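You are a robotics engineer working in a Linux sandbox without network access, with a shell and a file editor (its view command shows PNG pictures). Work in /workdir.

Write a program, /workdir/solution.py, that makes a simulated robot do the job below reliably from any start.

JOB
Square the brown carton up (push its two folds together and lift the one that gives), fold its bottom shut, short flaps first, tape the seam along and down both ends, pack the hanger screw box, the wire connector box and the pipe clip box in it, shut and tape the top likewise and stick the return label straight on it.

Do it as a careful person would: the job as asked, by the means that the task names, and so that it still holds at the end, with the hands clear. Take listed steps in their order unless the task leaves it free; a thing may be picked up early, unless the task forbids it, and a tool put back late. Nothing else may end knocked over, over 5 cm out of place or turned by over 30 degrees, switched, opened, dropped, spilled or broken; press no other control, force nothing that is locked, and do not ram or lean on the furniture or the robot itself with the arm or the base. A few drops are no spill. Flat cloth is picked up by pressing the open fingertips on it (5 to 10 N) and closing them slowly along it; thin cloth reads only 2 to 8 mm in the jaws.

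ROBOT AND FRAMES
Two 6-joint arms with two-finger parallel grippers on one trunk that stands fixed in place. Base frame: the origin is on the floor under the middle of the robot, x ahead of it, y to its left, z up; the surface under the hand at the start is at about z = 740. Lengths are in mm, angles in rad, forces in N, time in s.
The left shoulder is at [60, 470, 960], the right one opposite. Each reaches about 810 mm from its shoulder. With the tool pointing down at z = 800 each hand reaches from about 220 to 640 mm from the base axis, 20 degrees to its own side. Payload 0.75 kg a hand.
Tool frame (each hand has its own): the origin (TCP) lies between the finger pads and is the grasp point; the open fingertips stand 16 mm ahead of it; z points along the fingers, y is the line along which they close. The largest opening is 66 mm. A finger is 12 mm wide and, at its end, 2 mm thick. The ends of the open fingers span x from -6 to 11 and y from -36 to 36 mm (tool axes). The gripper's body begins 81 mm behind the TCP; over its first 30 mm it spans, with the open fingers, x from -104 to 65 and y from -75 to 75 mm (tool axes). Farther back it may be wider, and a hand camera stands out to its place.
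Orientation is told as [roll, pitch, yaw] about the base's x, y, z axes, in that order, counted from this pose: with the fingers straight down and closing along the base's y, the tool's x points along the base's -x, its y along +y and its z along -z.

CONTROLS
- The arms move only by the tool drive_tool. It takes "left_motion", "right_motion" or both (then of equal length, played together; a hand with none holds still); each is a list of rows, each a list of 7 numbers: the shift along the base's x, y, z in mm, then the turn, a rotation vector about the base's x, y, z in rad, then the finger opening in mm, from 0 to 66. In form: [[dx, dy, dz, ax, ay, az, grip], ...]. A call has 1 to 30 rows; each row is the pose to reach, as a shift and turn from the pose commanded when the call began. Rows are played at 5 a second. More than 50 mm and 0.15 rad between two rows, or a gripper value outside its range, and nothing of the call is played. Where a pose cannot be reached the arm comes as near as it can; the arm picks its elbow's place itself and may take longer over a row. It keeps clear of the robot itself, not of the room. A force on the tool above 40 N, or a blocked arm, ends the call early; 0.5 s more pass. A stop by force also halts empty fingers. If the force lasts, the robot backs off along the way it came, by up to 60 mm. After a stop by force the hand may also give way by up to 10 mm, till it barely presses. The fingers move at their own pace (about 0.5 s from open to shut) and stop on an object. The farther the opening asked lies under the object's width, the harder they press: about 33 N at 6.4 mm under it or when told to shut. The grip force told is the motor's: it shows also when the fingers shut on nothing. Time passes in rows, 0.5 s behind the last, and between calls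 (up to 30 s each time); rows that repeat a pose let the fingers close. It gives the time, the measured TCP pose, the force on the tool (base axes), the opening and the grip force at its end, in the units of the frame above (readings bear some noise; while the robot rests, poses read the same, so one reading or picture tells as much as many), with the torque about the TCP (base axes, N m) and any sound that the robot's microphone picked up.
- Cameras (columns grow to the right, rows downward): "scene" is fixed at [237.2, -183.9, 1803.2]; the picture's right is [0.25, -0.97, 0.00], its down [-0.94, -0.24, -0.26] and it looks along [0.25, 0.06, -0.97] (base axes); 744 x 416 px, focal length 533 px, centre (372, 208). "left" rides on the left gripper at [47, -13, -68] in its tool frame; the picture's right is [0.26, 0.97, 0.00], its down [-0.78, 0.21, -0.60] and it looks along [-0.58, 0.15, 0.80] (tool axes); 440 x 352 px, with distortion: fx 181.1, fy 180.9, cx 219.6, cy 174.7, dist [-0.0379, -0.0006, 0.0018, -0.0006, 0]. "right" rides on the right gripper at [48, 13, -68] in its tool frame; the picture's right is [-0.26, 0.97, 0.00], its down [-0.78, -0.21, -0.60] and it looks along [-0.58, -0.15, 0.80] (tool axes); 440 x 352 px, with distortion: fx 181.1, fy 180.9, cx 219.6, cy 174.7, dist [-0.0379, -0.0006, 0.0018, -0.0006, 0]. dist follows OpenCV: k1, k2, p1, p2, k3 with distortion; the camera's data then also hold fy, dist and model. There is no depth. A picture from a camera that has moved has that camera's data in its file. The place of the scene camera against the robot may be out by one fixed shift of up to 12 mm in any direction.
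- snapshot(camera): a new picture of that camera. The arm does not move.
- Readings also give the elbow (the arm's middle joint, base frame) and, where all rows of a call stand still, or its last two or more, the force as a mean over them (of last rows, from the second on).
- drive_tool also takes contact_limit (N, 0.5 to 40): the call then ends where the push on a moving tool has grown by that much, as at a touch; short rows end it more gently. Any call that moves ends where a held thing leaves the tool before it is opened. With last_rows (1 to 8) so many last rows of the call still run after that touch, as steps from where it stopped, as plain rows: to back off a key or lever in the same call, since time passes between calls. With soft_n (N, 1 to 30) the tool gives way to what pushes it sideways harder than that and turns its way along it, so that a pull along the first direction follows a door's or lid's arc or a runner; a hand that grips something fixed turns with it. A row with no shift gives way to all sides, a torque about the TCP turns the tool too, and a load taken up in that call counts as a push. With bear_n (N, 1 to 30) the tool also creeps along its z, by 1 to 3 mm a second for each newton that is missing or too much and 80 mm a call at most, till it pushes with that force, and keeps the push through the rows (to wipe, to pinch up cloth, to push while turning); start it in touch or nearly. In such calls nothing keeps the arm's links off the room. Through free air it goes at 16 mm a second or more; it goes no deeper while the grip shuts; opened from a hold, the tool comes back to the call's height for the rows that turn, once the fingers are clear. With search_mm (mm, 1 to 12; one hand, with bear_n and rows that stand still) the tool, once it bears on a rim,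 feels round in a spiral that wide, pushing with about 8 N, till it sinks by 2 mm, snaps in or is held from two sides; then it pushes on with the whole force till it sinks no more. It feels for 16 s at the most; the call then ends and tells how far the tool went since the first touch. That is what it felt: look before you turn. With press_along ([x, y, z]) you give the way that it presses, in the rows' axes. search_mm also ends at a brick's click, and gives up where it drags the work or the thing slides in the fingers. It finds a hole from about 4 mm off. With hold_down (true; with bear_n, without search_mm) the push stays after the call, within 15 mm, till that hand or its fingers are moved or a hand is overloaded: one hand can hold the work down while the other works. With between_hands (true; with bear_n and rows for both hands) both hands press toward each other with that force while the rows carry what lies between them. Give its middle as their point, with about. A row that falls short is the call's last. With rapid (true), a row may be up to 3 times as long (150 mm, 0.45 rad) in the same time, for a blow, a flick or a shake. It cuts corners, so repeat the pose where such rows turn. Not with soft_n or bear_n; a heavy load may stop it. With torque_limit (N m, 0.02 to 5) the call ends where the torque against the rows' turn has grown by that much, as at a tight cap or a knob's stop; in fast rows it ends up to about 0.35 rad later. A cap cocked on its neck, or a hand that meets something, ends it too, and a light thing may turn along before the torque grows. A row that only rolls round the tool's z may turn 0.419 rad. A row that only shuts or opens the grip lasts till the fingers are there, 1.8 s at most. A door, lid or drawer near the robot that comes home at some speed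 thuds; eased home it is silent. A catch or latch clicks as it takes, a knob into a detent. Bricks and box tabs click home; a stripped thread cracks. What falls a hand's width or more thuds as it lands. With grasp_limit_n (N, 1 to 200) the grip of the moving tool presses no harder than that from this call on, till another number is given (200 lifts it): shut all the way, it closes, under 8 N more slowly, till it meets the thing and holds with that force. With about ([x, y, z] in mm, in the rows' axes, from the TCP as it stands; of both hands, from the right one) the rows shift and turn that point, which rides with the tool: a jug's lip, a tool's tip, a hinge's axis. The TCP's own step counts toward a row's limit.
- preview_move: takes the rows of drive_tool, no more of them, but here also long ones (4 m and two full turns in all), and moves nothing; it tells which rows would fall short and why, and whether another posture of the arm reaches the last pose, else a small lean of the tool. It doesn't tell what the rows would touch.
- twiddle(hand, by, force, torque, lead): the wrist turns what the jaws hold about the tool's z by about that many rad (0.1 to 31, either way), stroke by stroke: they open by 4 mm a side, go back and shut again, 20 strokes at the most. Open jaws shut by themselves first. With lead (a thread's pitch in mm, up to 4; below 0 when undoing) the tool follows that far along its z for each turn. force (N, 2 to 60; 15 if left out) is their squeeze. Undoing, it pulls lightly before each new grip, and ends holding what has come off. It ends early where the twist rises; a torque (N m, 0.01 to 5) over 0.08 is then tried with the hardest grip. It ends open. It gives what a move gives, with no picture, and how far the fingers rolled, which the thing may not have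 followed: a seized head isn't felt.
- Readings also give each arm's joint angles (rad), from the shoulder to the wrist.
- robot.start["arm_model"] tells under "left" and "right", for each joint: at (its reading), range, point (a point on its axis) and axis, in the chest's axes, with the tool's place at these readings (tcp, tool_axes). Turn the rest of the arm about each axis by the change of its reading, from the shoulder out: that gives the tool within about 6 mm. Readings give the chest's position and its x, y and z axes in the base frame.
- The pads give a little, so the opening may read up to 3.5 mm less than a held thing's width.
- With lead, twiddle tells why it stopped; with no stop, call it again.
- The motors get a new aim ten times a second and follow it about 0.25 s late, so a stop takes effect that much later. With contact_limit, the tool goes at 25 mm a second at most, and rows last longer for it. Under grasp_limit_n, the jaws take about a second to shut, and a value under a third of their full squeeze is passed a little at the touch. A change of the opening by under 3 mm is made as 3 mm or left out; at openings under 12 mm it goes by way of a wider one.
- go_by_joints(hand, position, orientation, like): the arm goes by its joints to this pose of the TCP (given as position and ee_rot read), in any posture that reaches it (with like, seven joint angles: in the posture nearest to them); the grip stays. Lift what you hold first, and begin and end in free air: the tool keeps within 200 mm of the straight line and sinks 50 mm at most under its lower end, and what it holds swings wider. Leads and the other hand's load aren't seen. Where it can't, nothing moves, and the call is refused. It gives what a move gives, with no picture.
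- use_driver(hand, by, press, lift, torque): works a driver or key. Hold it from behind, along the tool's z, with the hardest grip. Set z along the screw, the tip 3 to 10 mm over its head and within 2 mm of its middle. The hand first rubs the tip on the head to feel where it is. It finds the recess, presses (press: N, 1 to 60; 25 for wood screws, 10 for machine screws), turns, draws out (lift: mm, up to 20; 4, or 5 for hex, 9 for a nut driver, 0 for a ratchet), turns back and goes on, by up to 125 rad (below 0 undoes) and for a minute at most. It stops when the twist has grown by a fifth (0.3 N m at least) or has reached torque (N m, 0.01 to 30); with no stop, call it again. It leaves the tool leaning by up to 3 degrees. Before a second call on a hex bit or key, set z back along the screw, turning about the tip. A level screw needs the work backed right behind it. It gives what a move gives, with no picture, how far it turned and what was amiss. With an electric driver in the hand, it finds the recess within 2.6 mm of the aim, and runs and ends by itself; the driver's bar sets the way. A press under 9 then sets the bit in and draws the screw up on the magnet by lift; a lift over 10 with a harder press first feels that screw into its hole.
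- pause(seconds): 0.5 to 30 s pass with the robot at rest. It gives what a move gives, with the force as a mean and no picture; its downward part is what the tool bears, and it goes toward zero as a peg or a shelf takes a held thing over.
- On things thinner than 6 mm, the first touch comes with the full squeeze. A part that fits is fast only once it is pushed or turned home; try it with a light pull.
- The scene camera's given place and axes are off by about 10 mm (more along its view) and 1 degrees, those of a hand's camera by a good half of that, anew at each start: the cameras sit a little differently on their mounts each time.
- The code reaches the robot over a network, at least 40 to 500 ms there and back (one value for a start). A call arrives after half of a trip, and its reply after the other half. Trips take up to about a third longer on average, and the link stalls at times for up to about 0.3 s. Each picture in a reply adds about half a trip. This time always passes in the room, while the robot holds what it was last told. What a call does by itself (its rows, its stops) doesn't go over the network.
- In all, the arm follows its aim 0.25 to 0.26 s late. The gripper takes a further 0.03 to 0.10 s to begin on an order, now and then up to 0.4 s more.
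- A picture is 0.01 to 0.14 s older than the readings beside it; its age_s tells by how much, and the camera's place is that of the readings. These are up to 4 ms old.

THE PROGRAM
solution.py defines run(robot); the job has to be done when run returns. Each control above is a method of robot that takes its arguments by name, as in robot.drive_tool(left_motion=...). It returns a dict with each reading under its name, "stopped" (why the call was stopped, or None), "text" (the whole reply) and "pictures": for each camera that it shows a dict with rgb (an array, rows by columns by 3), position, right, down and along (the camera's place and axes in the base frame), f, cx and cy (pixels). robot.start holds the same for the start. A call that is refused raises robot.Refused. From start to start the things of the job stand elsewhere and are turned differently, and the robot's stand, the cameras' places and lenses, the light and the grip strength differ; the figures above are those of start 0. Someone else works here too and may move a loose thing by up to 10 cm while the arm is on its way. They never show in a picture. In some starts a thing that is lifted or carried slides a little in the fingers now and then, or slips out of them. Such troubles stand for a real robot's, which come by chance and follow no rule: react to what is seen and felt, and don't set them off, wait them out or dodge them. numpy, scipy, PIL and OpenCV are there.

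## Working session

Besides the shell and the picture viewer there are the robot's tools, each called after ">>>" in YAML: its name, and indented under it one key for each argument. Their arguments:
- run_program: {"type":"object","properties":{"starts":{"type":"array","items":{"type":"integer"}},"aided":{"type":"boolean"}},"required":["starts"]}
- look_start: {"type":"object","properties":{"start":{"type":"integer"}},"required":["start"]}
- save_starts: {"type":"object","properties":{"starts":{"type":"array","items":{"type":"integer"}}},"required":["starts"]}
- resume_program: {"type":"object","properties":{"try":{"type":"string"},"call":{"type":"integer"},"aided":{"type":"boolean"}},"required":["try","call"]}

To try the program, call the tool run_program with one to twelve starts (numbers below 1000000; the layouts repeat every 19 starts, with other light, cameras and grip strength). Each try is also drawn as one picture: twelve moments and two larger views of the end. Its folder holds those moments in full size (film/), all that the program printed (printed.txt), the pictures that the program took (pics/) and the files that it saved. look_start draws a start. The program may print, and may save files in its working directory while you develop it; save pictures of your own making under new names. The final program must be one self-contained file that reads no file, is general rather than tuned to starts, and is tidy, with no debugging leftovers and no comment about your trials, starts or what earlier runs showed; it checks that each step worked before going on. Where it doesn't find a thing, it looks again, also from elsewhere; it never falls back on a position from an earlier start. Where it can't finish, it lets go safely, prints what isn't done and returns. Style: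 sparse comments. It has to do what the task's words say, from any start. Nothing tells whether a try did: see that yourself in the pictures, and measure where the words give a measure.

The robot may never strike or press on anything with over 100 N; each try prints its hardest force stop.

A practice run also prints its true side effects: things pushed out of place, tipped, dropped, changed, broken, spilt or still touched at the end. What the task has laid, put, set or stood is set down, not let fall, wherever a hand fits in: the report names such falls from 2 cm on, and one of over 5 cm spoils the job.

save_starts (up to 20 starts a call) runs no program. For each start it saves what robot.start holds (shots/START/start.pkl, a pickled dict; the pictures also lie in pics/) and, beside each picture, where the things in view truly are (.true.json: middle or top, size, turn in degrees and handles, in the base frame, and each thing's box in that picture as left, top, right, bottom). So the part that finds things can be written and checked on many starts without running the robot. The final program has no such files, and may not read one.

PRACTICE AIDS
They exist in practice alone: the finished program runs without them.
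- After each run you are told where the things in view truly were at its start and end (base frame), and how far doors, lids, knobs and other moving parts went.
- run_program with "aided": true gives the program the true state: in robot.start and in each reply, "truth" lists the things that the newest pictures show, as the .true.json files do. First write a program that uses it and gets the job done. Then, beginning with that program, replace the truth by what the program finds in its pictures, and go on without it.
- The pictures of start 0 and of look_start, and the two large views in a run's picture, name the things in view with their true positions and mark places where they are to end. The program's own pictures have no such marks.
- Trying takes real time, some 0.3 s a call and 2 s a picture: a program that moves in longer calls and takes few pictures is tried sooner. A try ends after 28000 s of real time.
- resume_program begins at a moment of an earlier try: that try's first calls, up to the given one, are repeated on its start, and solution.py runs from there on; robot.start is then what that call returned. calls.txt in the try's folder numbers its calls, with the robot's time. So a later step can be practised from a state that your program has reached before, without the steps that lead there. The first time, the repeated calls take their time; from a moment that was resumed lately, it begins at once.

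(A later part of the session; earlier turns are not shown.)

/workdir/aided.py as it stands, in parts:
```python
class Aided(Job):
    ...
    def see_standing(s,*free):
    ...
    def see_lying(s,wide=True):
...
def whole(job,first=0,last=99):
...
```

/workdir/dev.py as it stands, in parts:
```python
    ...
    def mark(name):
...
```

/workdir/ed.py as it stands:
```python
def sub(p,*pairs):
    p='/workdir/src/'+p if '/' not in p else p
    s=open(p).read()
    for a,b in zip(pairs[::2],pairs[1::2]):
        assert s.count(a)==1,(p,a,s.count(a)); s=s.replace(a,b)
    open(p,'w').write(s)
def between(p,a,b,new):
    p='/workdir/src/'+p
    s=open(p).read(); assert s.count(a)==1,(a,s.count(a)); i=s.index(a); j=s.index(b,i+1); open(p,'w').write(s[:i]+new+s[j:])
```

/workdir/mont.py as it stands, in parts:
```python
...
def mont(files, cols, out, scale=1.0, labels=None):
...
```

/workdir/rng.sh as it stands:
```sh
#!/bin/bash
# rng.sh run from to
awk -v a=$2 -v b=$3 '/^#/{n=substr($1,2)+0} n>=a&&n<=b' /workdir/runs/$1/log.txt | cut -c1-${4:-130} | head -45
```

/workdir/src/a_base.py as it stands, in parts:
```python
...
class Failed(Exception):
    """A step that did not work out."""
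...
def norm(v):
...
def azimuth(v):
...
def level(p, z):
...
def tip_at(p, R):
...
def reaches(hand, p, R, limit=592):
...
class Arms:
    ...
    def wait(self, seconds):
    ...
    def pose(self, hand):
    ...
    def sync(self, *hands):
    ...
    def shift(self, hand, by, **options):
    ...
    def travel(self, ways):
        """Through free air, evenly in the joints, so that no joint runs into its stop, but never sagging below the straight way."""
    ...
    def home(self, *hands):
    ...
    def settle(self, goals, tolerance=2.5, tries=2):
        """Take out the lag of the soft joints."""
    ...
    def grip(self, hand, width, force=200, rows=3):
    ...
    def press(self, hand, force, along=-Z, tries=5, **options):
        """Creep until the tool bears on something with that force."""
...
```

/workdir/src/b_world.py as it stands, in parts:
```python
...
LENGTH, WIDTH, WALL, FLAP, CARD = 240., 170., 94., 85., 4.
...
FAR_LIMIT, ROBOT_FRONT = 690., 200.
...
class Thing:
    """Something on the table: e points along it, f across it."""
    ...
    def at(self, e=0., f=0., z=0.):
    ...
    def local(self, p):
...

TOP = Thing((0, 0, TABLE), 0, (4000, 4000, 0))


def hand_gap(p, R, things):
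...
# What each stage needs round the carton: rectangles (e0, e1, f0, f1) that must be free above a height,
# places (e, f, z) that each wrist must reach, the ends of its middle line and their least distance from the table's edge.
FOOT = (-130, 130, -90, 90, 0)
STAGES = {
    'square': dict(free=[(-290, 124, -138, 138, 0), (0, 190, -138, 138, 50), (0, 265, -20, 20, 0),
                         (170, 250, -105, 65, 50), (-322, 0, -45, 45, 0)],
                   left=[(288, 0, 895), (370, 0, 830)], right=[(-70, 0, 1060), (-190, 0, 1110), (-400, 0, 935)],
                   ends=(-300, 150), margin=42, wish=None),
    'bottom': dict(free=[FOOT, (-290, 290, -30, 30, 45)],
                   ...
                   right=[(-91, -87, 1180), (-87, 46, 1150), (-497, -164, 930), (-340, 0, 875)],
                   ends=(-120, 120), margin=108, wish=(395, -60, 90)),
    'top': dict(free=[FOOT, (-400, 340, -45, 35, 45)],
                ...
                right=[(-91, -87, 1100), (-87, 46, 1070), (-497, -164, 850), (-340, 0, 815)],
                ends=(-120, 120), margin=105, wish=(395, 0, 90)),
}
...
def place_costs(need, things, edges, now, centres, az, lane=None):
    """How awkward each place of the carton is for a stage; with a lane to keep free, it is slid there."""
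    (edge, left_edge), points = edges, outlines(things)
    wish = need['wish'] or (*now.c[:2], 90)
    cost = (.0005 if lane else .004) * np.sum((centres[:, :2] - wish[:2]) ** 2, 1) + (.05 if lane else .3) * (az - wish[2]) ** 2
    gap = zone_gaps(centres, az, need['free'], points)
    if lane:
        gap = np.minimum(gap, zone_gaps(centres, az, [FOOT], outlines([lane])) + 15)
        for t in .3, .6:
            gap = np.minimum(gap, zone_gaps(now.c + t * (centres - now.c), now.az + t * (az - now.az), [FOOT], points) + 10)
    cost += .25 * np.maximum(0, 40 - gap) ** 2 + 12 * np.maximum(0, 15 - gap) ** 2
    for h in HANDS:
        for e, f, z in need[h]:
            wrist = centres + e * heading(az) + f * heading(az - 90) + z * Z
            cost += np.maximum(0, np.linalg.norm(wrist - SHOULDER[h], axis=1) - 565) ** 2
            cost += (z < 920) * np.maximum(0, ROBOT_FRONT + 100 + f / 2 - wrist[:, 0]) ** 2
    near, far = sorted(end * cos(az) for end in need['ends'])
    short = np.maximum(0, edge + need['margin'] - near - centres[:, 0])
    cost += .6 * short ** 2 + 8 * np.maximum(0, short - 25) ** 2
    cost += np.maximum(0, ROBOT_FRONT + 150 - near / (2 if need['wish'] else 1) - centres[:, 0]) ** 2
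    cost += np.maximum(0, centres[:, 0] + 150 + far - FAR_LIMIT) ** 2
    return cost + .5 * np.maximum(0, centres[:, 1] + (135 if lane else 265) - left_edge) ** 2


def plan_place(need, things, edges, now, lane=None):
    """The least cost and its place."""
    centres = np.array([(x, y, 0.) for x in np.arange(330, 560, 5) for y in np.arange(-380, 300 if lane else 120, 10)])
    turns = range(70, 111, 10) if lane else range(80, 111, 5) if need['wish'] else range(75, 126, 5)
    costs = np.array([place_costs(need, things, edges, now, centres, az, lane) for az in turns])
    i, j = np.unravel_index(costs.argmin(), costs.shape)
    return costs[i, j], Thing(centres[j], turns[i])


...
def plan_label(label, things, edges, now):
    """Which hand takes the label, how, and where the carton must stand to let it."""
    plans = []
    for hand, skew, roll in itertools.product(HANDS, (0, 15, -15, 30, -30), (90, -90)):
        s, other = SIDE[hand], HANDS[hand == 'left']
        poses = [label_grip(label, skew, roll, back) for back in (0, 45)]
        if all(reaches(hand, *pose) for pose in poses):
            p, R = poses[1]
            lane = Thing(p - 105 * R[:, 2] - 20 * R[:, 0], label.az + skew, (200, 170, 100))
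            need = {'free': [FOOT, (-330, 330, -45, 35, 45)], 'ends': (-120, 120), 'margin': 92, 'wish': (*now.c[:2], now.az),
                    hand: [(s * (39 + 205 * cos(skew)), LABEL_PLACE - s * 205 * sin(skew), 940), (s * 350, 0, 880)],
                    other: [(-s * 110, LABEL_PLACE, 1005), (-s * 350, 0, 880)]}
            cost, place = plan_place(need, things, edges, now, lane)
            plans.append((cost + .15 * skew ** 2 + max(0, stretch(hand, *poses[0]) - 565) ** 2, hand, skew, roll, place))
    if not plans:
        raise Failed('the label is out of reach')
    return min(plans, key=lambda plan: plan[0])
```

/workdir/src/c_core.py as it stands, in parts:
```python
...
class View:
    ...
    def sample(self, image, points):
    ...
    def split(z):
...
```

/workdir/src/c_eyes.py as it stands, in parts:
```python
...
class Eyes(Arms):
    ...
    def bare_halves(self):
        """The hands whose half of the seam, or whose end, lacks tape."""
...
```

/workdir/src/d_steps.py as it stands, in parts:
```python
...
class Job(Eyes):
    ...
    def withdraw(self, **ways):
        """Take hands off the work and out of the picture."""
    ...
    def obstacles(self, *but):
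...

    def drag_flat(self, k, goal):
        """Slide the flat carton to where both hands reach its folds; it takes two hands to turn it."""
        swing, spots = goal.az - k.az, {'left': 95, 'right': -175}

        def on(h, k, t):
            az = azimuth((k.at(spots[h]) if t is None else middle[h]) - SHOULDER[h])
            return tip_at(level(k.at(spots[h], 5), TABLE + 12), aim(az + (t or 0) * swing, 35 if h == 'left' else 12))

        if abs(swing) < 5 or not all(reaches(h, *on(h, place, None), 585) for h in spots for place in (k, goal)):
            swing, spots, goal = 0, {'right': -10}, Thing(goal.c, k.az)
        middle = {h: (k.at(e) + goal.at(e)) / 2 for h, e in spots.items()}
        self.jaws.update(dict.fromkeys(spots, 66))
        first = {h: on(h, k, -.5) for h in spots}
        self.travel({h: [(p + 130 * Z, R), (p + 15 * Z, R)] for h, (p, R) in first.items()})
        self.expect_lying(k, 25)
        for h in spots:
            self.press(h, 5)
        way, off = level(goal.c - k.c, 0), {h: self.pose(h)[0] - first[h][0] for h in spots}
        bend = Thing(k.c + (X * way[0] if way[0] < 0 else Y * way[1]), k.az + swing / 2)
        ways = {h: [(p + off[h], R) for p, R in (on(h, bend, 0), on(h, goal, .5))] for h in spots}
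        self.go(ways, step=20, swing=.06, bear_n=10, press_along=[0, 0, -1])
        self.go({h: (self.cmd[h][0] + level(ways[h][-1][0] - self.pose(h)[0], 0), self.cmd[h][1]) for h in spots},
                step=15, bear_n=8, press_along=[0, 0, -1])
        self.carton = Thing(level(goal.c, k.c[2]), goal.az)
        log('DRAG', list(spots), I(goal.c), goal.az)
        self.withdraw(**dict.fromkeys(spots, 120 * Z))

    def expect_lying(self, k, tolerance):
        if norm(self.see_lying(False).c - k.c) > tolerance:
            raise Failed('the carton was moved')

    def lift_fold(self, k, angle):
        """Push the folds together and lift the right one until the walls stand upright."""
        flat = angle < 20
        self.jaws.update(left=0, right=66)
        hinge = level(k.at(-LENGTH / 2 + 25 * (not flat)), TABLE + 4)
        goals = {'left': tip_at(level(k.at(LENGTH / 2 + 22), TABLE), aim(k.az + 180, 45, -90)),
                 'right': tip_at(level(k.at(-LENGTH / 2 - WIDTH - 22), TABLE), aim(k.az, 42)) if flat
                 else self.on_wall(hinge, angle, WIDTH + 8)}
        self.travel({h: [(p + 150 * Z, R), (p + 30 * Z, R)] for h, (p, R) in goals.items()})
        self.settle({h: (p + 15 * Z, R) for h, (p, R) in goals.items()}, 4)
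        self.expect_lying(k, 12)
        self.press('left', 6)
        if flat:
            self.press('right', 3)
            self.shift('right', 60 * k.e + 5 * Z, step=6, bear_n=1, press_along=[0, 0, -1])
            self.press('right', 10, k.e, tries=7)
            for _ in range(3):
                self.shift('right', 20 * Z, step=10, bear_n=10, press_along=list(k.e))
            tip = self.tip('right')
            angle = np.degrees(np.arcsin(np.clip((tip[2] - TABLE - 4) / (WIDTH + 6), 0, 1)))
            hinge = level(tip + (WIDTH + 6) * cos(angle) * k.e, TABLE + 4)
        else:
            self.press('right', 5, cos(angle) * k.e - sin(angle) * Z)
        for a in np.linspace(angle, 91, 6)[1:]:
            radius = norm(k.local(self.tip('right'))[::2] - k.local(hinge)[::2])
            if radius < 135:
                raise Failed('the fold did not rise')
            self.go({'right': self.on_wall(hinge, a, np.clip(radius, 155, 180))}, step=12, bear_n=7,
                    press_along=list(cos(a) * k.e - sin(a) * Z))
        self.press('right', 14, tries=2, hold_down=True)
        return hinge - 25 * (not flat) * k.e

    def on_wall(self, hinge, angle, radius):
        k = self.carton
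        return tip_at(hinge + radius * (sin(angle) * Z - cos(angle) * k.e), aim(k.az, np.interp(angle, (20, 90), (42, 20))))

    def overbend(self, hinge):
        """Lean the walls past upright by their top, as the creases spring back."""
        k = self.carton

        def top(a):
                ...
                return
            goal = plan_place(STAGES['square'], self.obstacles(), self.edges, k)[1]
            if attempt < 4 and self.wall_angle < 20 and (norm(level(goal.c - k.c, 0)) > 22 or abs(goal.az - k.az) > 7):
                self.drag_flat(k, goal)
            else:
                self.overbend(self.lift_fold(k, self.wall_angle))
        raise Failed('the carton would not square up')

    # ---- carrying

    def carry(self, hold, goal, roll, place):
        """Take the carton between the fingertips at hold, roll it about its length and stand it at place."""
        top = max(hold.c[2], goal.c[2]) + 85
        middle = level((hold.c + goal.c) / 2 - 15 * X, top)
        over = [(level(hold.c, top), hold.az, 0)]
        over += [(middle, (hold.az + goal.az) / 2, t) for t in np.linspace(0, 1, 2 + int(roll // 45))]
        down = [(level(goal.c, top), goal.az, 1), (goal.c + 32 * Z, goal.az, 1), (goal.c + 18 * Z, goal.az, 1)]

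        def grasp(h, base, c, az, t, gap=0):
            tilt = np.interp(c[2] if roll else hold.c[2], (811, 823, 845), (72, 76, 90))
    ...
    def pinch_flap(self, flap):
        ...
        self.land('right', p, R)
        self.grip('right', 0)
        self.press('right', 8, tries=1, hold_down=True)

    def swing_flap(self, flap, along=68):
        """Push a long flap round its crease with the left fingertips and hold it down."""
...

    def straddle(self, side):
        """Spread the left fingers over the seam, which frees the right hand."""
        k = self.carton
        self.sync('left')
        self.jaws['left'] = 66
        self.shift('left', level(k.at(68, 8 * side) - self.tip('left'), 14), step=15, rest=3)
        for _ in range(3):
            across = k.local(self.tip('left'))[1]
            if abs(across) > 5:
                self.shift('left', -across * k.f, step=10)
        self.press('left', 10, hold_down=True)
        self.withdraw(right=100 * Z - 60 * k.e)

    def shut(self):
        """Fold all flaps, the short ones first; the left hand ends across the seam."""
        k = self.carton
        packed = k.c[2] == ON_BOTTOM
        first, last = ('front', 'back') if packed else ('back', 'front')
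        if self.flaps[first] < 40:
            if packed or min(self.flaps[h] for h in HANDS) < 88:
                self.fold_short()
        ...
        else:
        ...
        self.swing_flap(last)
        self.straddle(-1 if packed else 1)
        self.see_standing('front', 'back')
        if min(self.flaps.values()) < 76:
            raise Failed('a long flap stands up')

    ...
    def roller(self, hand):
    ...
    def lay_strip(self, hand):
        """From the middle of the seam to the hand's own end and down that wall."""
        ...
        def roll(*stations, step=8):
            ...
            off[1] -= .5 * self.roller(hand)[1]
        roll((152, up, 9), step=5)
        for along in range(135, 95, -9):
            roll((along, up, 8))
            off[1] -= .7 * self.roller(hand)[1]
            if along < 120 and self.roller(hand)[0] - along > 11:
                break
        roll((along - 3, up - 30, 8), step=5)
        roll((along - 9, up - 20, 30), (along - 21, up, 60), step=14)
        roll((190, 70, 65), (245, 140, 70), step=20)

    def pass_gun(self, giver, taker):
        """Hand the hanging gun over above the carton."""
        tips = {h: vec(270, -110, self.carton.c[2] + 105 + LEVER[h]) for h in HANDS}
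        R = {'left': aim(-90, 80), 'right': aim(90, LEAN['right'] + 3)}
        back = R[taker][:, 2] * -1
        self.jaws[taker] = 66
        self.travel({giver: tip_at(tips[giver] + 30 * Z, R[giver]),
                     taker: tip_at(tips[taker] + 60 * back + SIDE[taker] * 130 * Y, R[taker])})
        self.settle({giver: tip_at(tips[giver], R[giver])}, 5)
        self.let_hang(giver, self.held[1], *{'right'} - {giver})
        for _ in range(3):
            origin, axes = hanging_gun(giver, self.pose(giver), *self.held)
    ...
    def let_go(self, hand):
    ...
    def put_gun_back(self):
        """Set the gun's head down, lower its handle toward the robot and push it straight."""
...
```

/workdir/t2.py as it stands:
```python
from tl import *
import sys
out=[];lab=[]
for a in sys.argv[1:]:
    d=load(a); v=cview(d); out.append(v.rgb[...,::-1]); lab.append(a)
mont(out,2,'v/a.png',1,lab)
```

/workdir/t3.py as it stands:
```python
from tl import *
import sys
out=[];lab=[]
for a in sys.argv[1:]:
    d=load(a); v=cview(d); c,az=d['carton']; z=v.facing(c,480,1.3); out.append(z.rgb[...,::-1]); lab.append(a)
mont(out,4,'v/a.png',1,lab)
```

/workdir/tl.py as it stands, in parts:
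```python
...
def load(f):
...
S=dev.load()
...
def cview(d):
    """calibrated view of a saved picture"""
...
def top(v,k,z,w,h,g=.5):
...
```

```bash
cd /workdir && sed -n '/^def taped/,/^def find_edges/p' src/c_core.py; cat > twall.py <<'E'
from tl import *
import sys
out=[];lab=[]
for r in sys.argv[1:]:
    for f in sorted(glob.glob(f'runs/{r}/p/*t.pkl')):
        d=pickle.load(open(f,'rb'))
        if 'bare_halves' not in d['who']: continue
        d=load(f); v=cview(d); k=S.Thing(*d['carton']); s=S.SIDE[d['cam']]
        t,a=np.meshgrid(np.arange(-70,105,.8),np.arange(-55,55,.8),indexing='ij')
        P=k.c+(s*(124+np.minimum(t,0)))[...,None]*k.e+a[...,None]*k.f+(54-np.maximum(t,0))[...,None]*S.Z
        im=np.ascontiguousarray(v.sample(v.rgb,P)[...,::-1]).astype(np.uint8)
        for y in 0,30,60: cv2.line(im,(0,int((y+70)/.8)),(8,int((y+70)/.8)),(0,0,255),1)
        out.append(im); lab.append(r.split('start')[1]+':'+os.path.basename(f)[1:6])
mont(out,12,'v/a.png',1,lab)
E
python3 twall.py 107_start5 107_start6 107_start13 107_start16 107_start17
```

```text
def taped(views, k, side):
    """Whether tape runs from the seam's middle down one end: there the card's colour changes in one picture at least."""
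    top = [(e, TOP_FACE) for e in range(0, 116, 10)]
    track = top + [(LENGTH / 2 + CARD, TOP_FACE - down) for down in range(14, 45, 10)]
    points = np.array([[k.at(side * e, f, z) for f in (-42, -35, -15, -8, 8, 15, 35, 42)] for e, z in track])
    change = np.zeros(len(track))
    for view in views:
        tones = view.sample(view.tones().transpose(1, 2, 0).copy(), points)
        left, on, right = np.median(tones[:, :2], 1), np.median(tones[:, 2:6], 1), np.median(tones[:, 6:], 1)
        shows = (tones[..., 0].min(1) > 3.3) & ((np.arange(len(track)) < len(top)) | (side * k.local(view.eye)[0] > 200))
        seen = np.min([np.linalg.norm((on - beside) * (.5, 1, 1), axis=1) for beside in (left, right)], 0)
        log('   tape', side, np.rint(100 * seen * shows).astype(int))
        change = np.maximum(change, shows * seen)
    bare = change < .09
    return not np.any(bare[1:] & bare[:-1])


def find_edges(scene):
```

View /workdir/v/a.png

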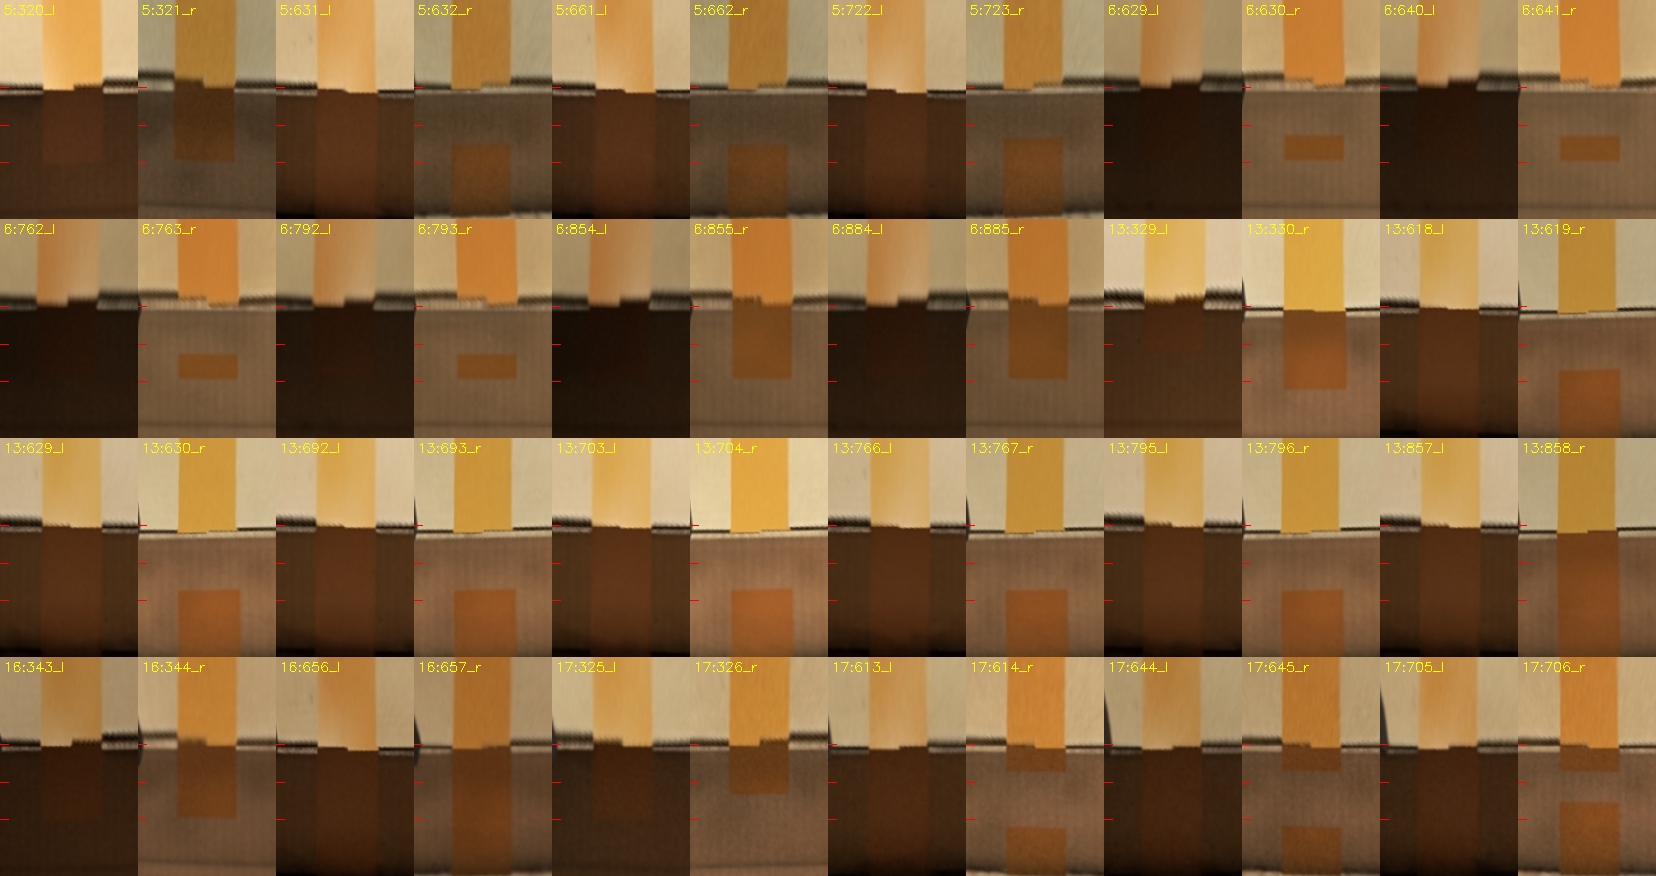

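```bash
cd /workdir && cat > /tmp/g.py <<'E'
import sys; sys.path.insert(0,'/workdir')
from tl import *
out=[]
for r in '107_start13','107_start5':
  for f in sorted(glob.glob(f'/workdir/runs/{r}/p/*right.pkl')):
    d=pickle.load(open(f,'rb'))
    if 'see_gun' in d['who']:
        d=load(f); v=cview(d); t=d['T']['red tape gun']; k=S.Thing(t['centre'],t['yaw'])
        out.append(np.ascontiguousarray(top(v,k,769,380,200,.5)[...,::-1]).astype(np.uint8)); break
mont(out,2,'/workdir/v/a.png',1,['',''])
E
python3 /tmp/g.py; ls runs/108_start13/film runs/108_start13/p
```

```text
runs/108_start13/film:
00_0s.png
01_90s.png
02_151s.png
03_304s.png
04_475s.png
05_813s.png
06_994s.png
07_1003s.png
08_1011s.png
09_1023s.png
10_1032s.png
11_1038s.png

runs/108_start13/p:
0518_scene.pkl
0518_scene.png
0519_scene.pkl
0519_scene.png
0521_scene.pkl
0521_scene.png
0522_scene.pkl
0522_scene.png
0524_scene.pkl
0524_scene.png
0526_scene.pkl
0526_scene.png
0528_scene.pkl
0528_scene.png
0530_scene.pkl
0530_scene.png
0532_scene.pkl
0532_scene.png
0534_scene.pkl
0534_scene.png
0536_scene.pkl
0536_scene.png
0538_scene.pkl
0538_scene.png
0540_scene.pkl
0540_scene.png
0542_scene.pkl
0542_scene.png
0544_scene.pkl
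0544_scene.png
0546_scene.pkl
0546_scene.png
0548_scene.pkl
0548_scene.png
0550_scene.pkl
0550_scene.png
0552_scene.pkl
0552_scene.png
0554_scene.pkl
0554_scene.png
0556_scene.pkl
0556_scene.png
0558_scene.pkl
0558_scene.png
```

View /workdir/v/a.png

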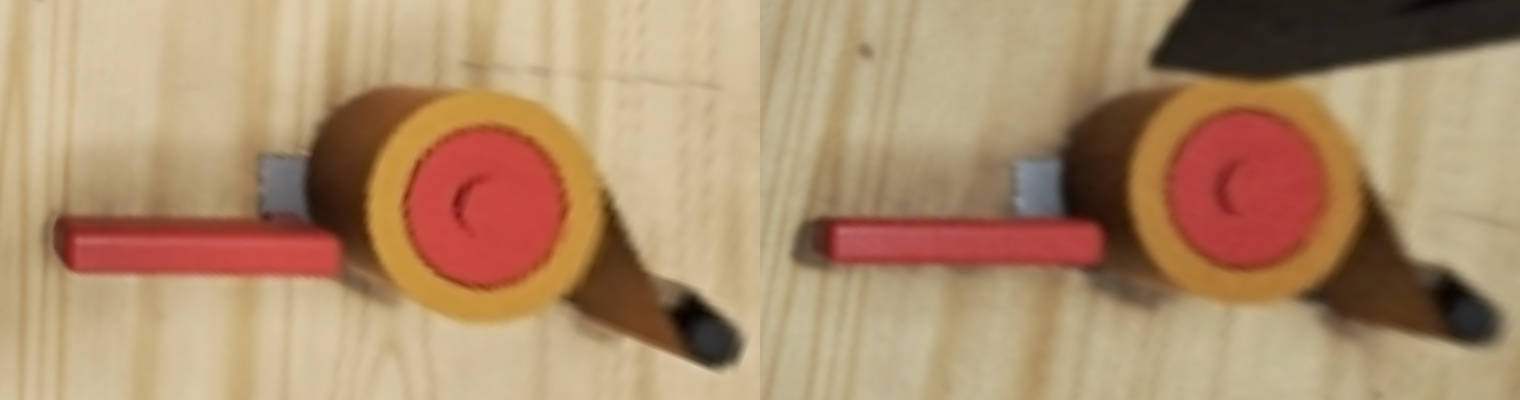

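```bash
cd /workdir && ./rng.sh 107_start1 326 356 170; ls runs/107_start1/p | grep -E '^03[2-5].*png' | tr '\n' ' '
```

```text
#326 R(434,-412,974) lag(4,-3,9) F(-8,5,-1) g22 {'heard': 'rip'}
   ((152, 3, 9), ['rip']) est (145,-5,8)  g22
#327 R(436,-402,974) lag(3,3,5) F(2,-3,-1) g22
   ((135, 3, 8), []) est (133,-3,11)  g22
#328 R(441,-399,974) lag(-0,9,6) F(-0,-6,0) g22
   ((126, 3, 8), []) est (131,7,10)  g22
#329 R(439,-394,969) lag(-3,13,10) F(5,-9,-5) g22 {'heard': 'rip'}
   ((117, 3, 8), ['rip']) est (126,7,6)  g22
#330 R(436,-388,966) lag(-5,16,14) F(9,-12,-11) g23
   ((108, 3, 8), []) est (121,7,1)  g23
#331 R(432,-386,944) lag(-6,18,5) F(2,-8,2) g23
   ((105, -27, 8), []) est (120,7,-23)  g23
#332 R(441,-214,1132) lag(-12,22,11) F(-7,-14,-5) g23
   ((87, 3, 60), []) est (122,6,6)  g23
#333 R(430,-303,1280) lag(-4,-3,10) F(-10,-4,-19) g23 {'heard': 'snap'}
   ((245, 140, 70), ['snap']) est (240,-15,148)  g23
== pass1 @call 333 pics 49 clock 615 real 1085 cpu 51
#334 L(438,153,1005) lag(-6,-4,27) F(6,-3,-4) g66
#335 L(275,97,1174) lag(-6,-1,18) F(6,-5,2) g66 R(273,-117,1257) lag(-2,-0,8) F(-9,-10,-19) g22 {'heard': 'thud'}
#336 R(274,-113,1227) lag(-7,-5,16) F(11,13,9) g22
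#337 R(270,-117,1234) lag(-7,-6,17) F(8,10,5) g22
#338 R(269,-118,1235) lag(-6,-5,16) F(10,11,8) g22
#339 R(269,-118,1235) lag(-6,-5,16) F(6,6,1) g22
   held share 0.56 [30.6 15.9 -1.9 -5.7]
#342 L(270,-55,1184) lag(-3,-6,21) F(-4,9,-3) g66
#343 L(273,-63,1184) lag(-5,-6,20) F(-6,10,-2) g66
#344 L(270,-109,1176) lag(-4,-6,20) F(-6,11,-3) g66
#345 L(270,-110,1176) lag(-4,-5,20) F(-7,11,1) g22
#346 R(267,-119,1239) lag(-4,-4,13) F(2,1,-0) g66
#347 R(269,-231,1286) lag(-7,-5,9) F(-0,2,-7) g66
#348 L(324,218,1175) lag(-8,-1,18) F(10,-10,4) g22 R(291,-467,1088) lag(-1,-2,3) F(7,-0,5) g66
#349 L(323,221,1175) lag(-6,-1,20) F(7,-6,1) g22
#350 L(323,222,1175) lag(-6,-2,20) F(2,-2,1) g22
   held share 0.75 [ 20.9 -37.4  -1.2  -2.2]
== strip2 @call 352 pics 53 clock 648 real 1153 cpu 52
  standing (258,75,875) 106 moved (-194,98) err (13,12,16) l90 r99/92 f*89/89 b*88/90 [89.8]
#354 R(289,-51,1013) lag(5,6,9) F(-6,-8,-2) g66
#355 R(282,-22,983) lag(2,5,10) F(-6,-8,-0) g66
#356 R(288,-15,963) lag(-1,1,3) F(1,0,5) g66
0340_right.png 0341_scene.png 0351_left.png 0352_scene.png 0353_scene.png 
```

```bash
cd /workdir && ls runs/107_start1/film; ls runs/107_start1/p | grep -E '^03[01].*png' | tr '\n' ' '; python3 t2.py 107_start1/0315 107_start1/0341 107_start1/0340 107_start1/0353; ./rng.sh 107_start1 296 326 150 | grep '^#\|standing' | cut -c1-120; sed -n 333,338p runs/107_start1/calls.txt | cut -c1-200
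```

```text
00_0s.png
01_46s.png
02_103s.png
03_190s.png
04_265s.png
05_354s.png
06_436s.png
07_503s.png
08_576s.png
09_649s.png
10_694s.png
11_775s.png
0301_right.png 0309_right.png 0310_scene.png 0311_scene.png 0314_scene.png 0316_scene.png #298 R(447,-574,894) lag(5,-4,5) F(-9,4,-1) g56
#300 R(450,-688,893) lag(3,-2,7) F(-10,6,-1) g56
#302 R(452,-690,815) lag(2,-2,2) F(3,-1,4) g56
#303 R(454,-691,783) lag(1,-3,1) F(2,-1,4) g56
#304 R(454,-691,783) lag(1,-2,2) F(4,-2,6) g22
#305 R(496,-665,1090) lag(-2,1,12) F(-18,8,-14) g22
#306 R(480,-681,1079) lag(-1,6,21) F(15,-12,2) g22
#307 R(480,-680,1080) lag(-1,4,20) F(6,-3,-5) g22
#308 R(480,-680,1080) lag(-1,4,20) F(10,-8,-0) g22
  standing (452,-24,875) 89 moved (2,1) err (-2,0,1) l90/93 r99/93 f88/89 b107/89 [89.2]
#312 R(442,-385,1175) lag(-4,1,21) F(-1,-1,-11) g22
#313 R(439,-249,1131) lag(2,4,11) F(2,-1,0) g22
#315 R(441,-238,1103) lag(1,3,10) F(0,0,2) g22
#317 R(441,-235,1070) lag(2,1,8) F(0,-1,1) g22
#318 R(442,-236,1061) lag(1,2,7) F(1,-0,1) g22
#319 R(443,-235,1053) lag(0,1,5) F(1,1,4) g22
#320 R(444,-235,1047) lag(-1,1,1) F(1,1,5) g22 {'heard': 'rip'}
#321 R(445,-235,1030) lag(-3,1,-2) F(3,-0,5) g22
#322 R(444,-262,1022) lag(-2,-4,5) F(9,4,-1) g22 {'heard': 'rip'}
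#323 R(441,-295,1021) lag(-1,-3,6) F(9,2,-1) g22 {'heard': 'rip'}
#324 R(441,-333,1016) lag(-1,-2,3) F(0,2,4) g22 {'heard': 'rip'}
#325 R(438,-367,1009) lag(0,-1,2) F(1,2,2) g22
#326 R(434,-412,974) lag(4,-3,9) F(-8,5,-1) g22 {'heard': 'rip'}
333 615.1 s drive_tool
334 616.6 s drive_tool
335 619.9 s drive_tool
336 620.8 s drive_tool
337 621.7 s drive_tool
338 624.2 s drive_toolTraceback (most recent call last):
  File "/workdir/t2.py", line 5, in <module>
    d=load(a); v=cview(d); out.append(v.rgb[...,::-1]); lab.append(a)
  File "/workdir/tl.py", line 6, in load
    if not f.endswith('.pkl'): f=glob.glob('/workdir/runs/'+f.split('/')[0]+'/p/'+f.split('/')[1]+'*.pkl')[0]
                                 ~~~~~~~~~~~~~~~~~~~~~~~~~~~~~~~~~~~~~~~~~~~~~~~~~~~~~~~~~~~~~~~~~~~~~~~~~^^^
IndexError: list index out of range
```

View /workdir/v/a.png

```text
The path /workdir/v/a.png does not exist. Please provide a valid path.
```

```bash
cd /workdir && python3 t2.py 107_start1/0316 107_start1/0341 107_start1/0340 107_start1/0353
```

```text
(no output)
```

View /workdir/v/a.png

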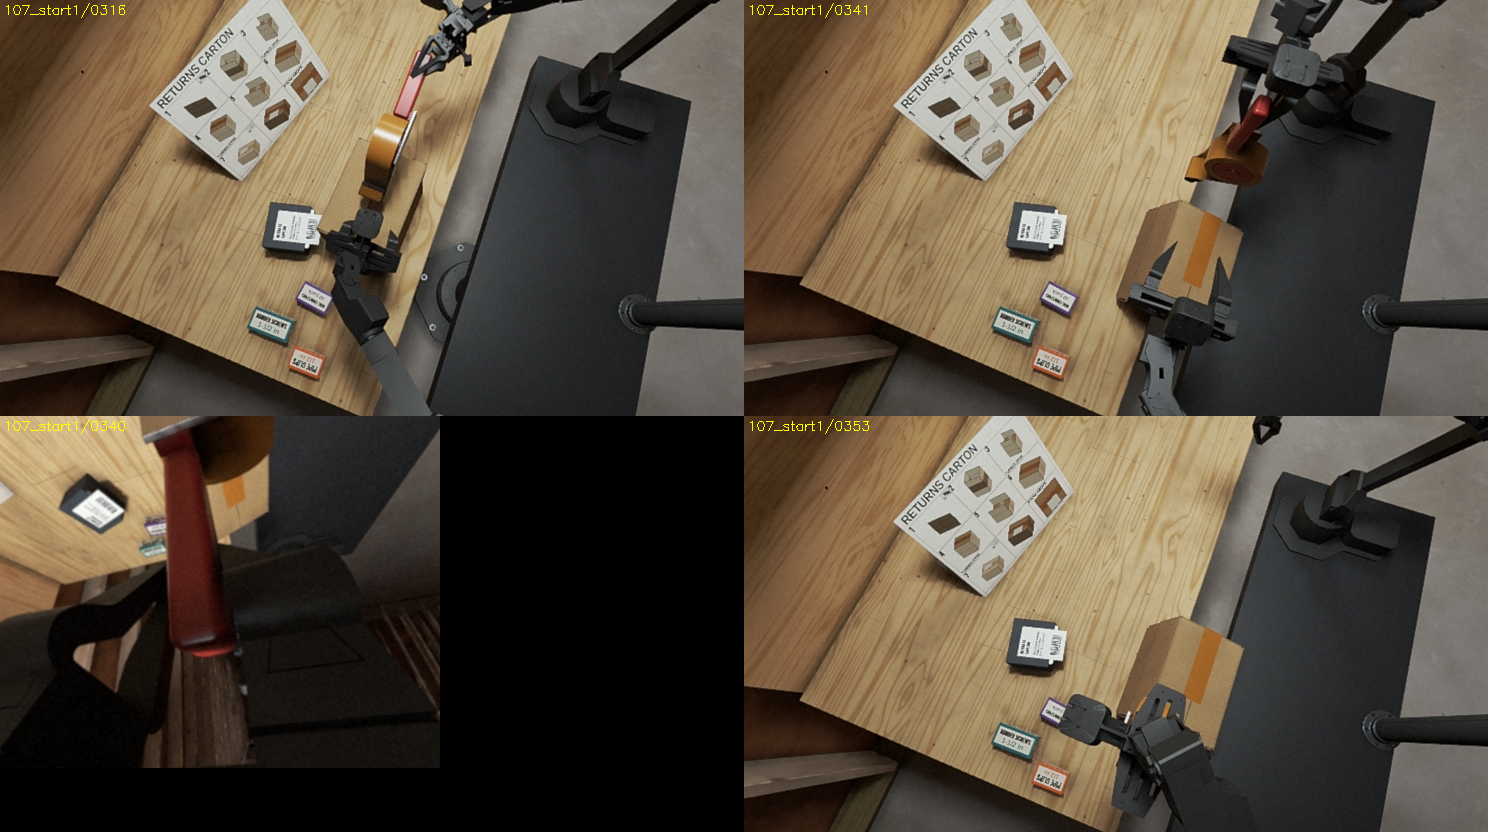

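```bash
cd /workdir && ./rng.sh 107_start1 278 298 150 | cut -c1-140; python3 t3.py 107_start1/029 107_start1/0311 107_start1/0314 107_start1/0316
```

```text
#278 R(452,-18,961) lag(0,1,13) F(12,11,6) g36
#279 R(452,-17,958) lag(-0,0,12) F(10,10,6) g36
#280 R(456,-17,946) lag(-4,0,24) F(9,7,16) g36 bear14
#281 R(457,-17,945) lag(-5,0,0) F(8,4,18) g36 bear14
#282 L(344,59,1052) lag(3,-4,13) F(-8,7,-2) g0
#283 L(347,56,1028) lag(0,-1,2) F(2,-1,4) g0
#284 L(347,56,994) lag(0,-1,3) F(1,-0,4) g0
#285 L(358,56,967) lag(7,-1,7) F(-8,8,2) g0
     56 [41.4 28.6] -0.0
#286 L(367,55,958) lag(9,0,6) F(-7,7,3) g0
     70 [50.9 20. ] 7.1
#287 L(376,55,950) lag(2,1,-2) F(1,-1,6) g0
#288 L(381,53,943) lag(-3,4,5) F(4,-2,15) g0 bear13
#289 L(381,53,943) lag(-3,4,0) F(1,0,14) g0 bear13
    flap down 5.7
#290 L(384,51,943) lag(26,8,15) F(-16,7,6) g64
#291 L(396,47,942) lag(33,13,15) F(-18,9,8) g64
#292 L(402,46,942) lag(34,14,15) F(-21,10,7) g64
#293 L(405,45,941) lag(31,15,16) F(-15,7,11) g64 bear10
#294 R(457,-79,998) lag(23,-9,45) F(0,1,-6) g36
#295 R(269,-458,1069) lag(19,-12,22) F(7,0,4) g36
  standing (451,-25,875) 89 moved (45,-4) err (-1,-0,0) l90/93 r99/93 f*88/89 b*107/90 [89.2]
== tape @call 297 pics 42 clock 554 real 931 cpu 47
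#298 R(447,-574,894) lag(5,-4,5) F(-9,4,-1) g56
   share 0.57 [ 459.4 -686.5   32.5]
```

View /workdir/v/a.png

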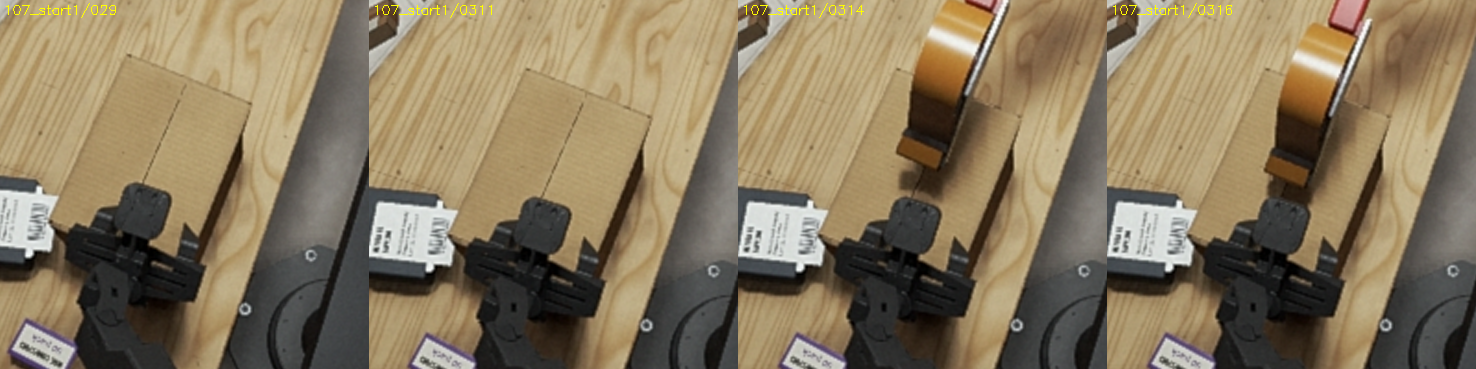

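```bash
cd /workdir && cat > /tmp/e2.py <<'E'
import sys; sys.path.insert(0,'/workdir')
from ed import *
sub('b_world.py',
"margin=42,","margin=(42, 17),","margin=108,","margin=(108, 42),","margin=105,","margin=(105, 42),","'margin': 92,","'margin': (92, 42),",
"the ends of its middle line and their least distance from the table's edge.","the ends of its middle line, and their good and least distance\n# from the table's edge.",
"""    short = np.maximum(0, edge + need['margin'] - near - centres[:, 0])
    cost += .6 * short ** 2 + 8 * np.maximum(0, short - 25) ** 2
""","""    for margin, weight in zip(need['margin'], (.6, 12)):
        cost += weight * np.maximum(0, edge + margin - near - centres[:, 0]) ** 2
""",
"def plan_place(need, things, edges, now, lane=None):","def plan_place(need, things, edges, now, lane=None, turns=None):",
"    turns = range(70, 111, 10) if lane else range(80, 111, 5) if need['wish'] else range(75, 126, 5)\n",
"    turns = turns or (range(70, 111, 10) if lane else range(80, 111, 5) if need['wish'] else range(75, 126, 5))\n",
"TOP = Thing((0, 0, TABLE), 0, (4000, 4000, 0))\n","TOP = Thing((0, 0, TABLE), 0, (4000, 4000, 0))\nPLATFORM = Thing((0, 0, TABLE), 0, (2 * ROBOT_FRONT, 1400, 95))\n")
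between('d_steps.py','    def drag_flat(self','    def expect_lying','''    def on_flat(self, hand, k, e, az=None):
        az = azimuth(k.at(e) - SHOULDER[hand]) if az is None else az
        return tip_at(level(k.at(e, 5), TABLE + 12), aim(az, 45 if hand == 'left' else 12))

    def drag_flat(self, k, goal, spots):
        """Slide the flat carton with the fingertips at the given spots along it."""
        swing = goal.az - k.az

        def on(h, place, t):
            return self.on_flat(h, place, spots[h], azimuth((k.at(spots[h]) + goal.at(spots[h])) / 2 - SHOULDER[h]) + t * swing)

        self.jaws.update(dict.fromkeys(spots, 66))
        first = {h: on(h, k, -.5) for h in spots}
        self.travel({h: [(p + 130 * Z, R), (p + 15 * Z, R)] for h, (p, R) in first.items()})
        self.expect_lying(k, 25)
        for h in spots:
            self.press(h, 5)
        way, off = level(goal.c - k.c, 0), {h: self.pose(h)[0] - first[h][0] for h in spots}
        bend = Thing(k.c + (X * way[0] if way[0] < 0 else Y * way[1]), k.az + swing / 2)
        ways = {h: [(p + off[h], R) for p, R in (on(h, bend, 0), on(h, goal, .5))] for h in spots}
        self.go(ways, step=20, swing=.06, bear_n=10, press_along=[0, 0, -1])
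        self.go({h: (self.cmd[h][0] + level(ways[h][-1][0] - self.pose(h)[0], 0), self.cmd[h][1]) for h in spots},
                step=15, bear_n=8, press_along=[0, 0, -1])
        self.carton = Thing(level(goal.c, k.c[2]), goal.az)
        log('DRAG', list(spots), I(goal.c), goal.az)
        self.withdraw(**dict.fromkeys(spots, 120 * Z))

    def better_place(self, k, gain):
        """Where the flat carton is easier to open by that much, and the spots to drag it by; it takes two hands to turn it."""
        scene, both = (STAGES['square'], self.obstacles(), self.edges, k), {'left': 95, 'right': -175}
        cost, goal = plan_place(*scene, turns=[k.az])
        plans = [(place_costs(*scene, level(k.c, 0)[None], k.az)[0], None), (1.2 * cost + gain, (goal, {'right': -10}))]
        cost, goal = plan_place(*scene)
        if all(reaches(h, *self.on_flat(h, place, e), 585) for h, e in both.items() for place in (k, goal)):
            plans.append((1.3 * cost + 2 * gain, (goal, both)))
        log('flat', [round(c) for c, _ in plans])
        return min(plans, key=lambda plan: plan[0])[1]

''')
between('d_steps.py','    def lift_fold(self','    # ---- carrying','''    def lift_fold(self, k, angle):
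        """Push the folds together and lift the right one until the walls stand upright."""
        flat = angle < 20
        self.jaws.update(left=0, right=66)
        hinge = level(k.at(-LENGTH / 2), TABLE + 4)
        stops = [tip_at(level(k.at(LENGTH / 2 + 19), TABLE), aim(k.az + 180, 45, roll)) for roll in (-90, 90)]
        goals = {'left': max(stops, key=lambda pose: min(30, hand_gap(*pose, self.obstacles() + [PLATFORM]))),
                 'right': tip_at(level(k.at(-LENGTH / 2 - WIDTH - 22), TABLE), aim(k.az, 25)) if flat
                 else self.on_wall(hinge, angle, WIDTH + 8)}
        self.travel({h: [(p + 150 * Z, R), (p + 30 * Z, R)] for h, (p, R) in goals.items()})
        self.settle({h: (p + 15 * Z, R) for h, (p, R) in goals.items()}, 4)
        self.expect_lying(k, 12)
        self.press('left', 3)
        self.shift('left', -(self.carton.local(self.tip('left'))[0] - LENGTH / 2 + 2) * k.e, step=6, bear_n=1, press_along=[0, 0, -1])
        self.press('left', 6, tries=1)
        if flat:
            self.press('right', 3)
            self.shift('right', 45 * k.e + 5 * Z, step=6, bear_n=1, press_along=[0, 0, -1])
            self.press('right', 10, k.e, tries=7)
            for _ in range(3):
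                self.shift('right', 20 * Z, step=10, bear_n=10, press_along=list(k.e))
            tip = self.tip('right')
            angle = np.degrees(np.arcsin(np.clip((tip[2] - TABLE - 4) / (WIDTH + 6), 0, 1)))
            hinge = level(tip + (WIDTH + 6) * cos(angle) * k.e, TABLE + 4)
        else:
            self.press('right', 5, cos(angle) * k.e - sin(angle) * Z)
        for a in np.linspace(angle, 93, 6)[1:]:
            radius = norm(k.local(self.tip('right'))[::2] - k.local(hinge)[::2])
            if radius < 135:
                raise Failed('the fold did not rise')
            self.go({'right': self.on_wall(hinge, a, np.clip(radius, 155, 180))}, step=12, bear_n=7,
                    press_along=list(cos(a) * k.e - sin(a) * Z))
        self.press('right', 16, tries=2, hold_down=True)

    def on_wall(self, hinge, angle, radius):
        k = self.carton
        return tip_at(hinge + radius * (sin(angle) * Z - cos(angle) * k.e), aim(k.az, np.interp(angle, (20, 90), (25, 20))))

    def overbend(self):
        """Lean the walls past upright by their top, as the creases spring back."""
        k, start = self.carton, self.tip('right')

        def top(a):
            return start + (WIDTH + 5) * ((sin(a) - 1) * Z - cos(a) * k.e)

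        self.wall_angle = 92
        self.withdraw(left=80 * k.e + 110 * Z)
        self.sync('right')
        last = 90
        for a, force in (102, 18), (114, 14), (125, 10), (134, 9), (118, 3), (102, 1):
            way = (top(a) - top(last)) * (1 if a > last else (.5, .5, 1))
            self.shift('right', way + level(top(last) - self.tip('right'), 0) * (.6 * (a > last)), step=10, bear_n=force, press_along=[0, 0, -1])
            log('    ', a, k.local(self.tip('right')), k.local(top(a)))
            if a == 134:
                self.press('right', 12, tries=2)
                self.wait(1)
            last = a
        self.withdraw(right=100 * Z - 25 * k.e)

    def square(self):
        for attempt in range(7):
            k = self.see_lying()
            if self.wall_angle > 74:
                return
            move = attempt < 4 and self.wall_angle < 20 and self.better_place(k, 80 * (1 + attempt))
            if move:
                self.drag_flat(k, *move)
            else:
                self.lift_fold(k, self.wall_angle)
                self.overbend()
        raise Failed('the carton would not square up')

''')
sub('d_steps.py',"top = max(hold.c[2], goal.c[2]) + 85","top = max(hold.c[2], goal.c[2]) + 95",
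"""        self.grip('right', 0)
        self.press('right', 8, tries=1, hold_down=True)
""","""        self.grip('right', 0)
        if p[0] > self.edges[0]:
            self.press('right', 8, tries=1, hold_down=True)
""")
between('d_steps.py','    def straddle(self','    def shut(self','''    def straddle(self, side):
        """Spread the left fingers over the seam, which frees the right hand; too low, a finger would catch in it."""
        k, low = self.carton, self.tip('left')[2]
        self.sync('left')
        for rise in 16, 7, 7, 7, 7:
            if self.tip('left')[2] < low + 7:
                self.shift('left', rise * Z)
        self.jaws['left'] = 66
        self.shift('left', level(k.at(68, 8 * side) - self.tip('left'), 0), step=15, rest=3)
        for _ in range(3):
            across = k.local(self.tip('left'))[1]
            if abs(across) > 5:
                self.shift('left', -across * k.f, step=10)
        log('    straddle', self.tip('left')[2] - low)
        self.press('left', 10, hold_down=True)
        self.withdraw(right=100 * Z - 60 * k.e)
        if abs(self.see_standing('front', 'back').local(self.tip('left'))[1]) > 24:
            raise Failed('the fingers are beside the seam')

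''')
sub('d_steps.py',"""        self.straddle(-1 if packed else 1)
        self.see_standing('front', 'back')
""","""        self.straddle(-1 if packed else 1)
""")
between('d_steps.py',"        roll((152, up, 9), step=5)\n","    def pass_gun",'''        roll((152, up, 9), step=5)
        # The roller drops off the edge by an unknown way, so it goes up the wall to the edge before it runs down.
        for rises in (14, 12, 12, 12), (-15, -15, -15):
            for along in range(134, 95, -7):
                took = roll((along, up, 4))
                off[1] -= .7 * self.roller(hand)[1]
                if along < 125 and self.roller(hand)[0] - along > (4 if took else 10):
                    break
            height = self.roller(hand)[2]
            for rise in rises:
                height += rise
                up += np.clip(height - self.roller(hand)[2], -28, 28)
                roll((along - 2, up, 4), step=6)
                off[1] -= .6 * self.roller(hand)[1]
            if rise > 0:
                roll((152, up, 4), (152, up - 42, 4), step=12)
                up -= 42
        roll((along - 8, up + 10, 30), (along - 16, up + 30, 60), step=14)
        roll((190, 70, 65), (245, 140, 70), step=20)

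''')
E
python3 /tmp/e2.py && python3 tsq.py | sed -n '7,9p;15p;17p' && cat > cfg.py <<'E'
exec(open('/workdir/aided.py').read())
import os
def main(s):
    log('cwd',os.getcwd(),s.stepname,s.n)
    if s.stepname=='strip1':
        s.watch=1; s.lay_strip('right'); s.mark('pass1'); s.let_go('left'); s.home('left'); s.put_gun_back(); s.home(); log(s.bare_halves())
    elif s.stepname.startswith('1'): whole(s,1,3)
    else: whole(s)
E
grep -h '^== 1' runs/109_start{7,8,14}/log.txt
```

```text
6 184 [ 380 -302] 98  |  4141 (335,-300,100) g6,6 r540,412 |   169 (360,40,80) g21,294 r515,564 |   145 (350,50,95) g26,245 r503,567
7 226 [ 490 -387] 108  |   662 (330,-310,90) g17,87 r565,362 |     6 (355,-60,90) g40,307 r526,507 |    20 (355,-20,95) g36,261 r565,518
8 326 [ 449 -309] 101  |    49 (365,-290,90) g33,62 r566,377 |  3303 (365,-60,90) g12,259 r533,513 |  3349 (365,0,90) g12,221 r551,531
14 274 [ 449 -261] 76  |   997 (340,-250,95) g12,11 r507,363 |  1140 (355,-150,90) g13,145 r584,455 |  3105 (335,-40,95) g8,141 r573,491
16 234 [ 420 -265] 90  |   105 (365,-290,90) g21,24 r566,377 |    81 (345,-60,90) g26,244 r519,500 |   189 (350,-20,95) g16,194 r563,515
== 1 square the carton up @call 158 pics 42 clock 291 real 387 cpu 58
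== 1 square the carton up @call 103 pics 24 clock 197 real 259 cpu 28
== 1 square the carton up @call 94 pics 30 clock 177 real 238 cpu 40
```

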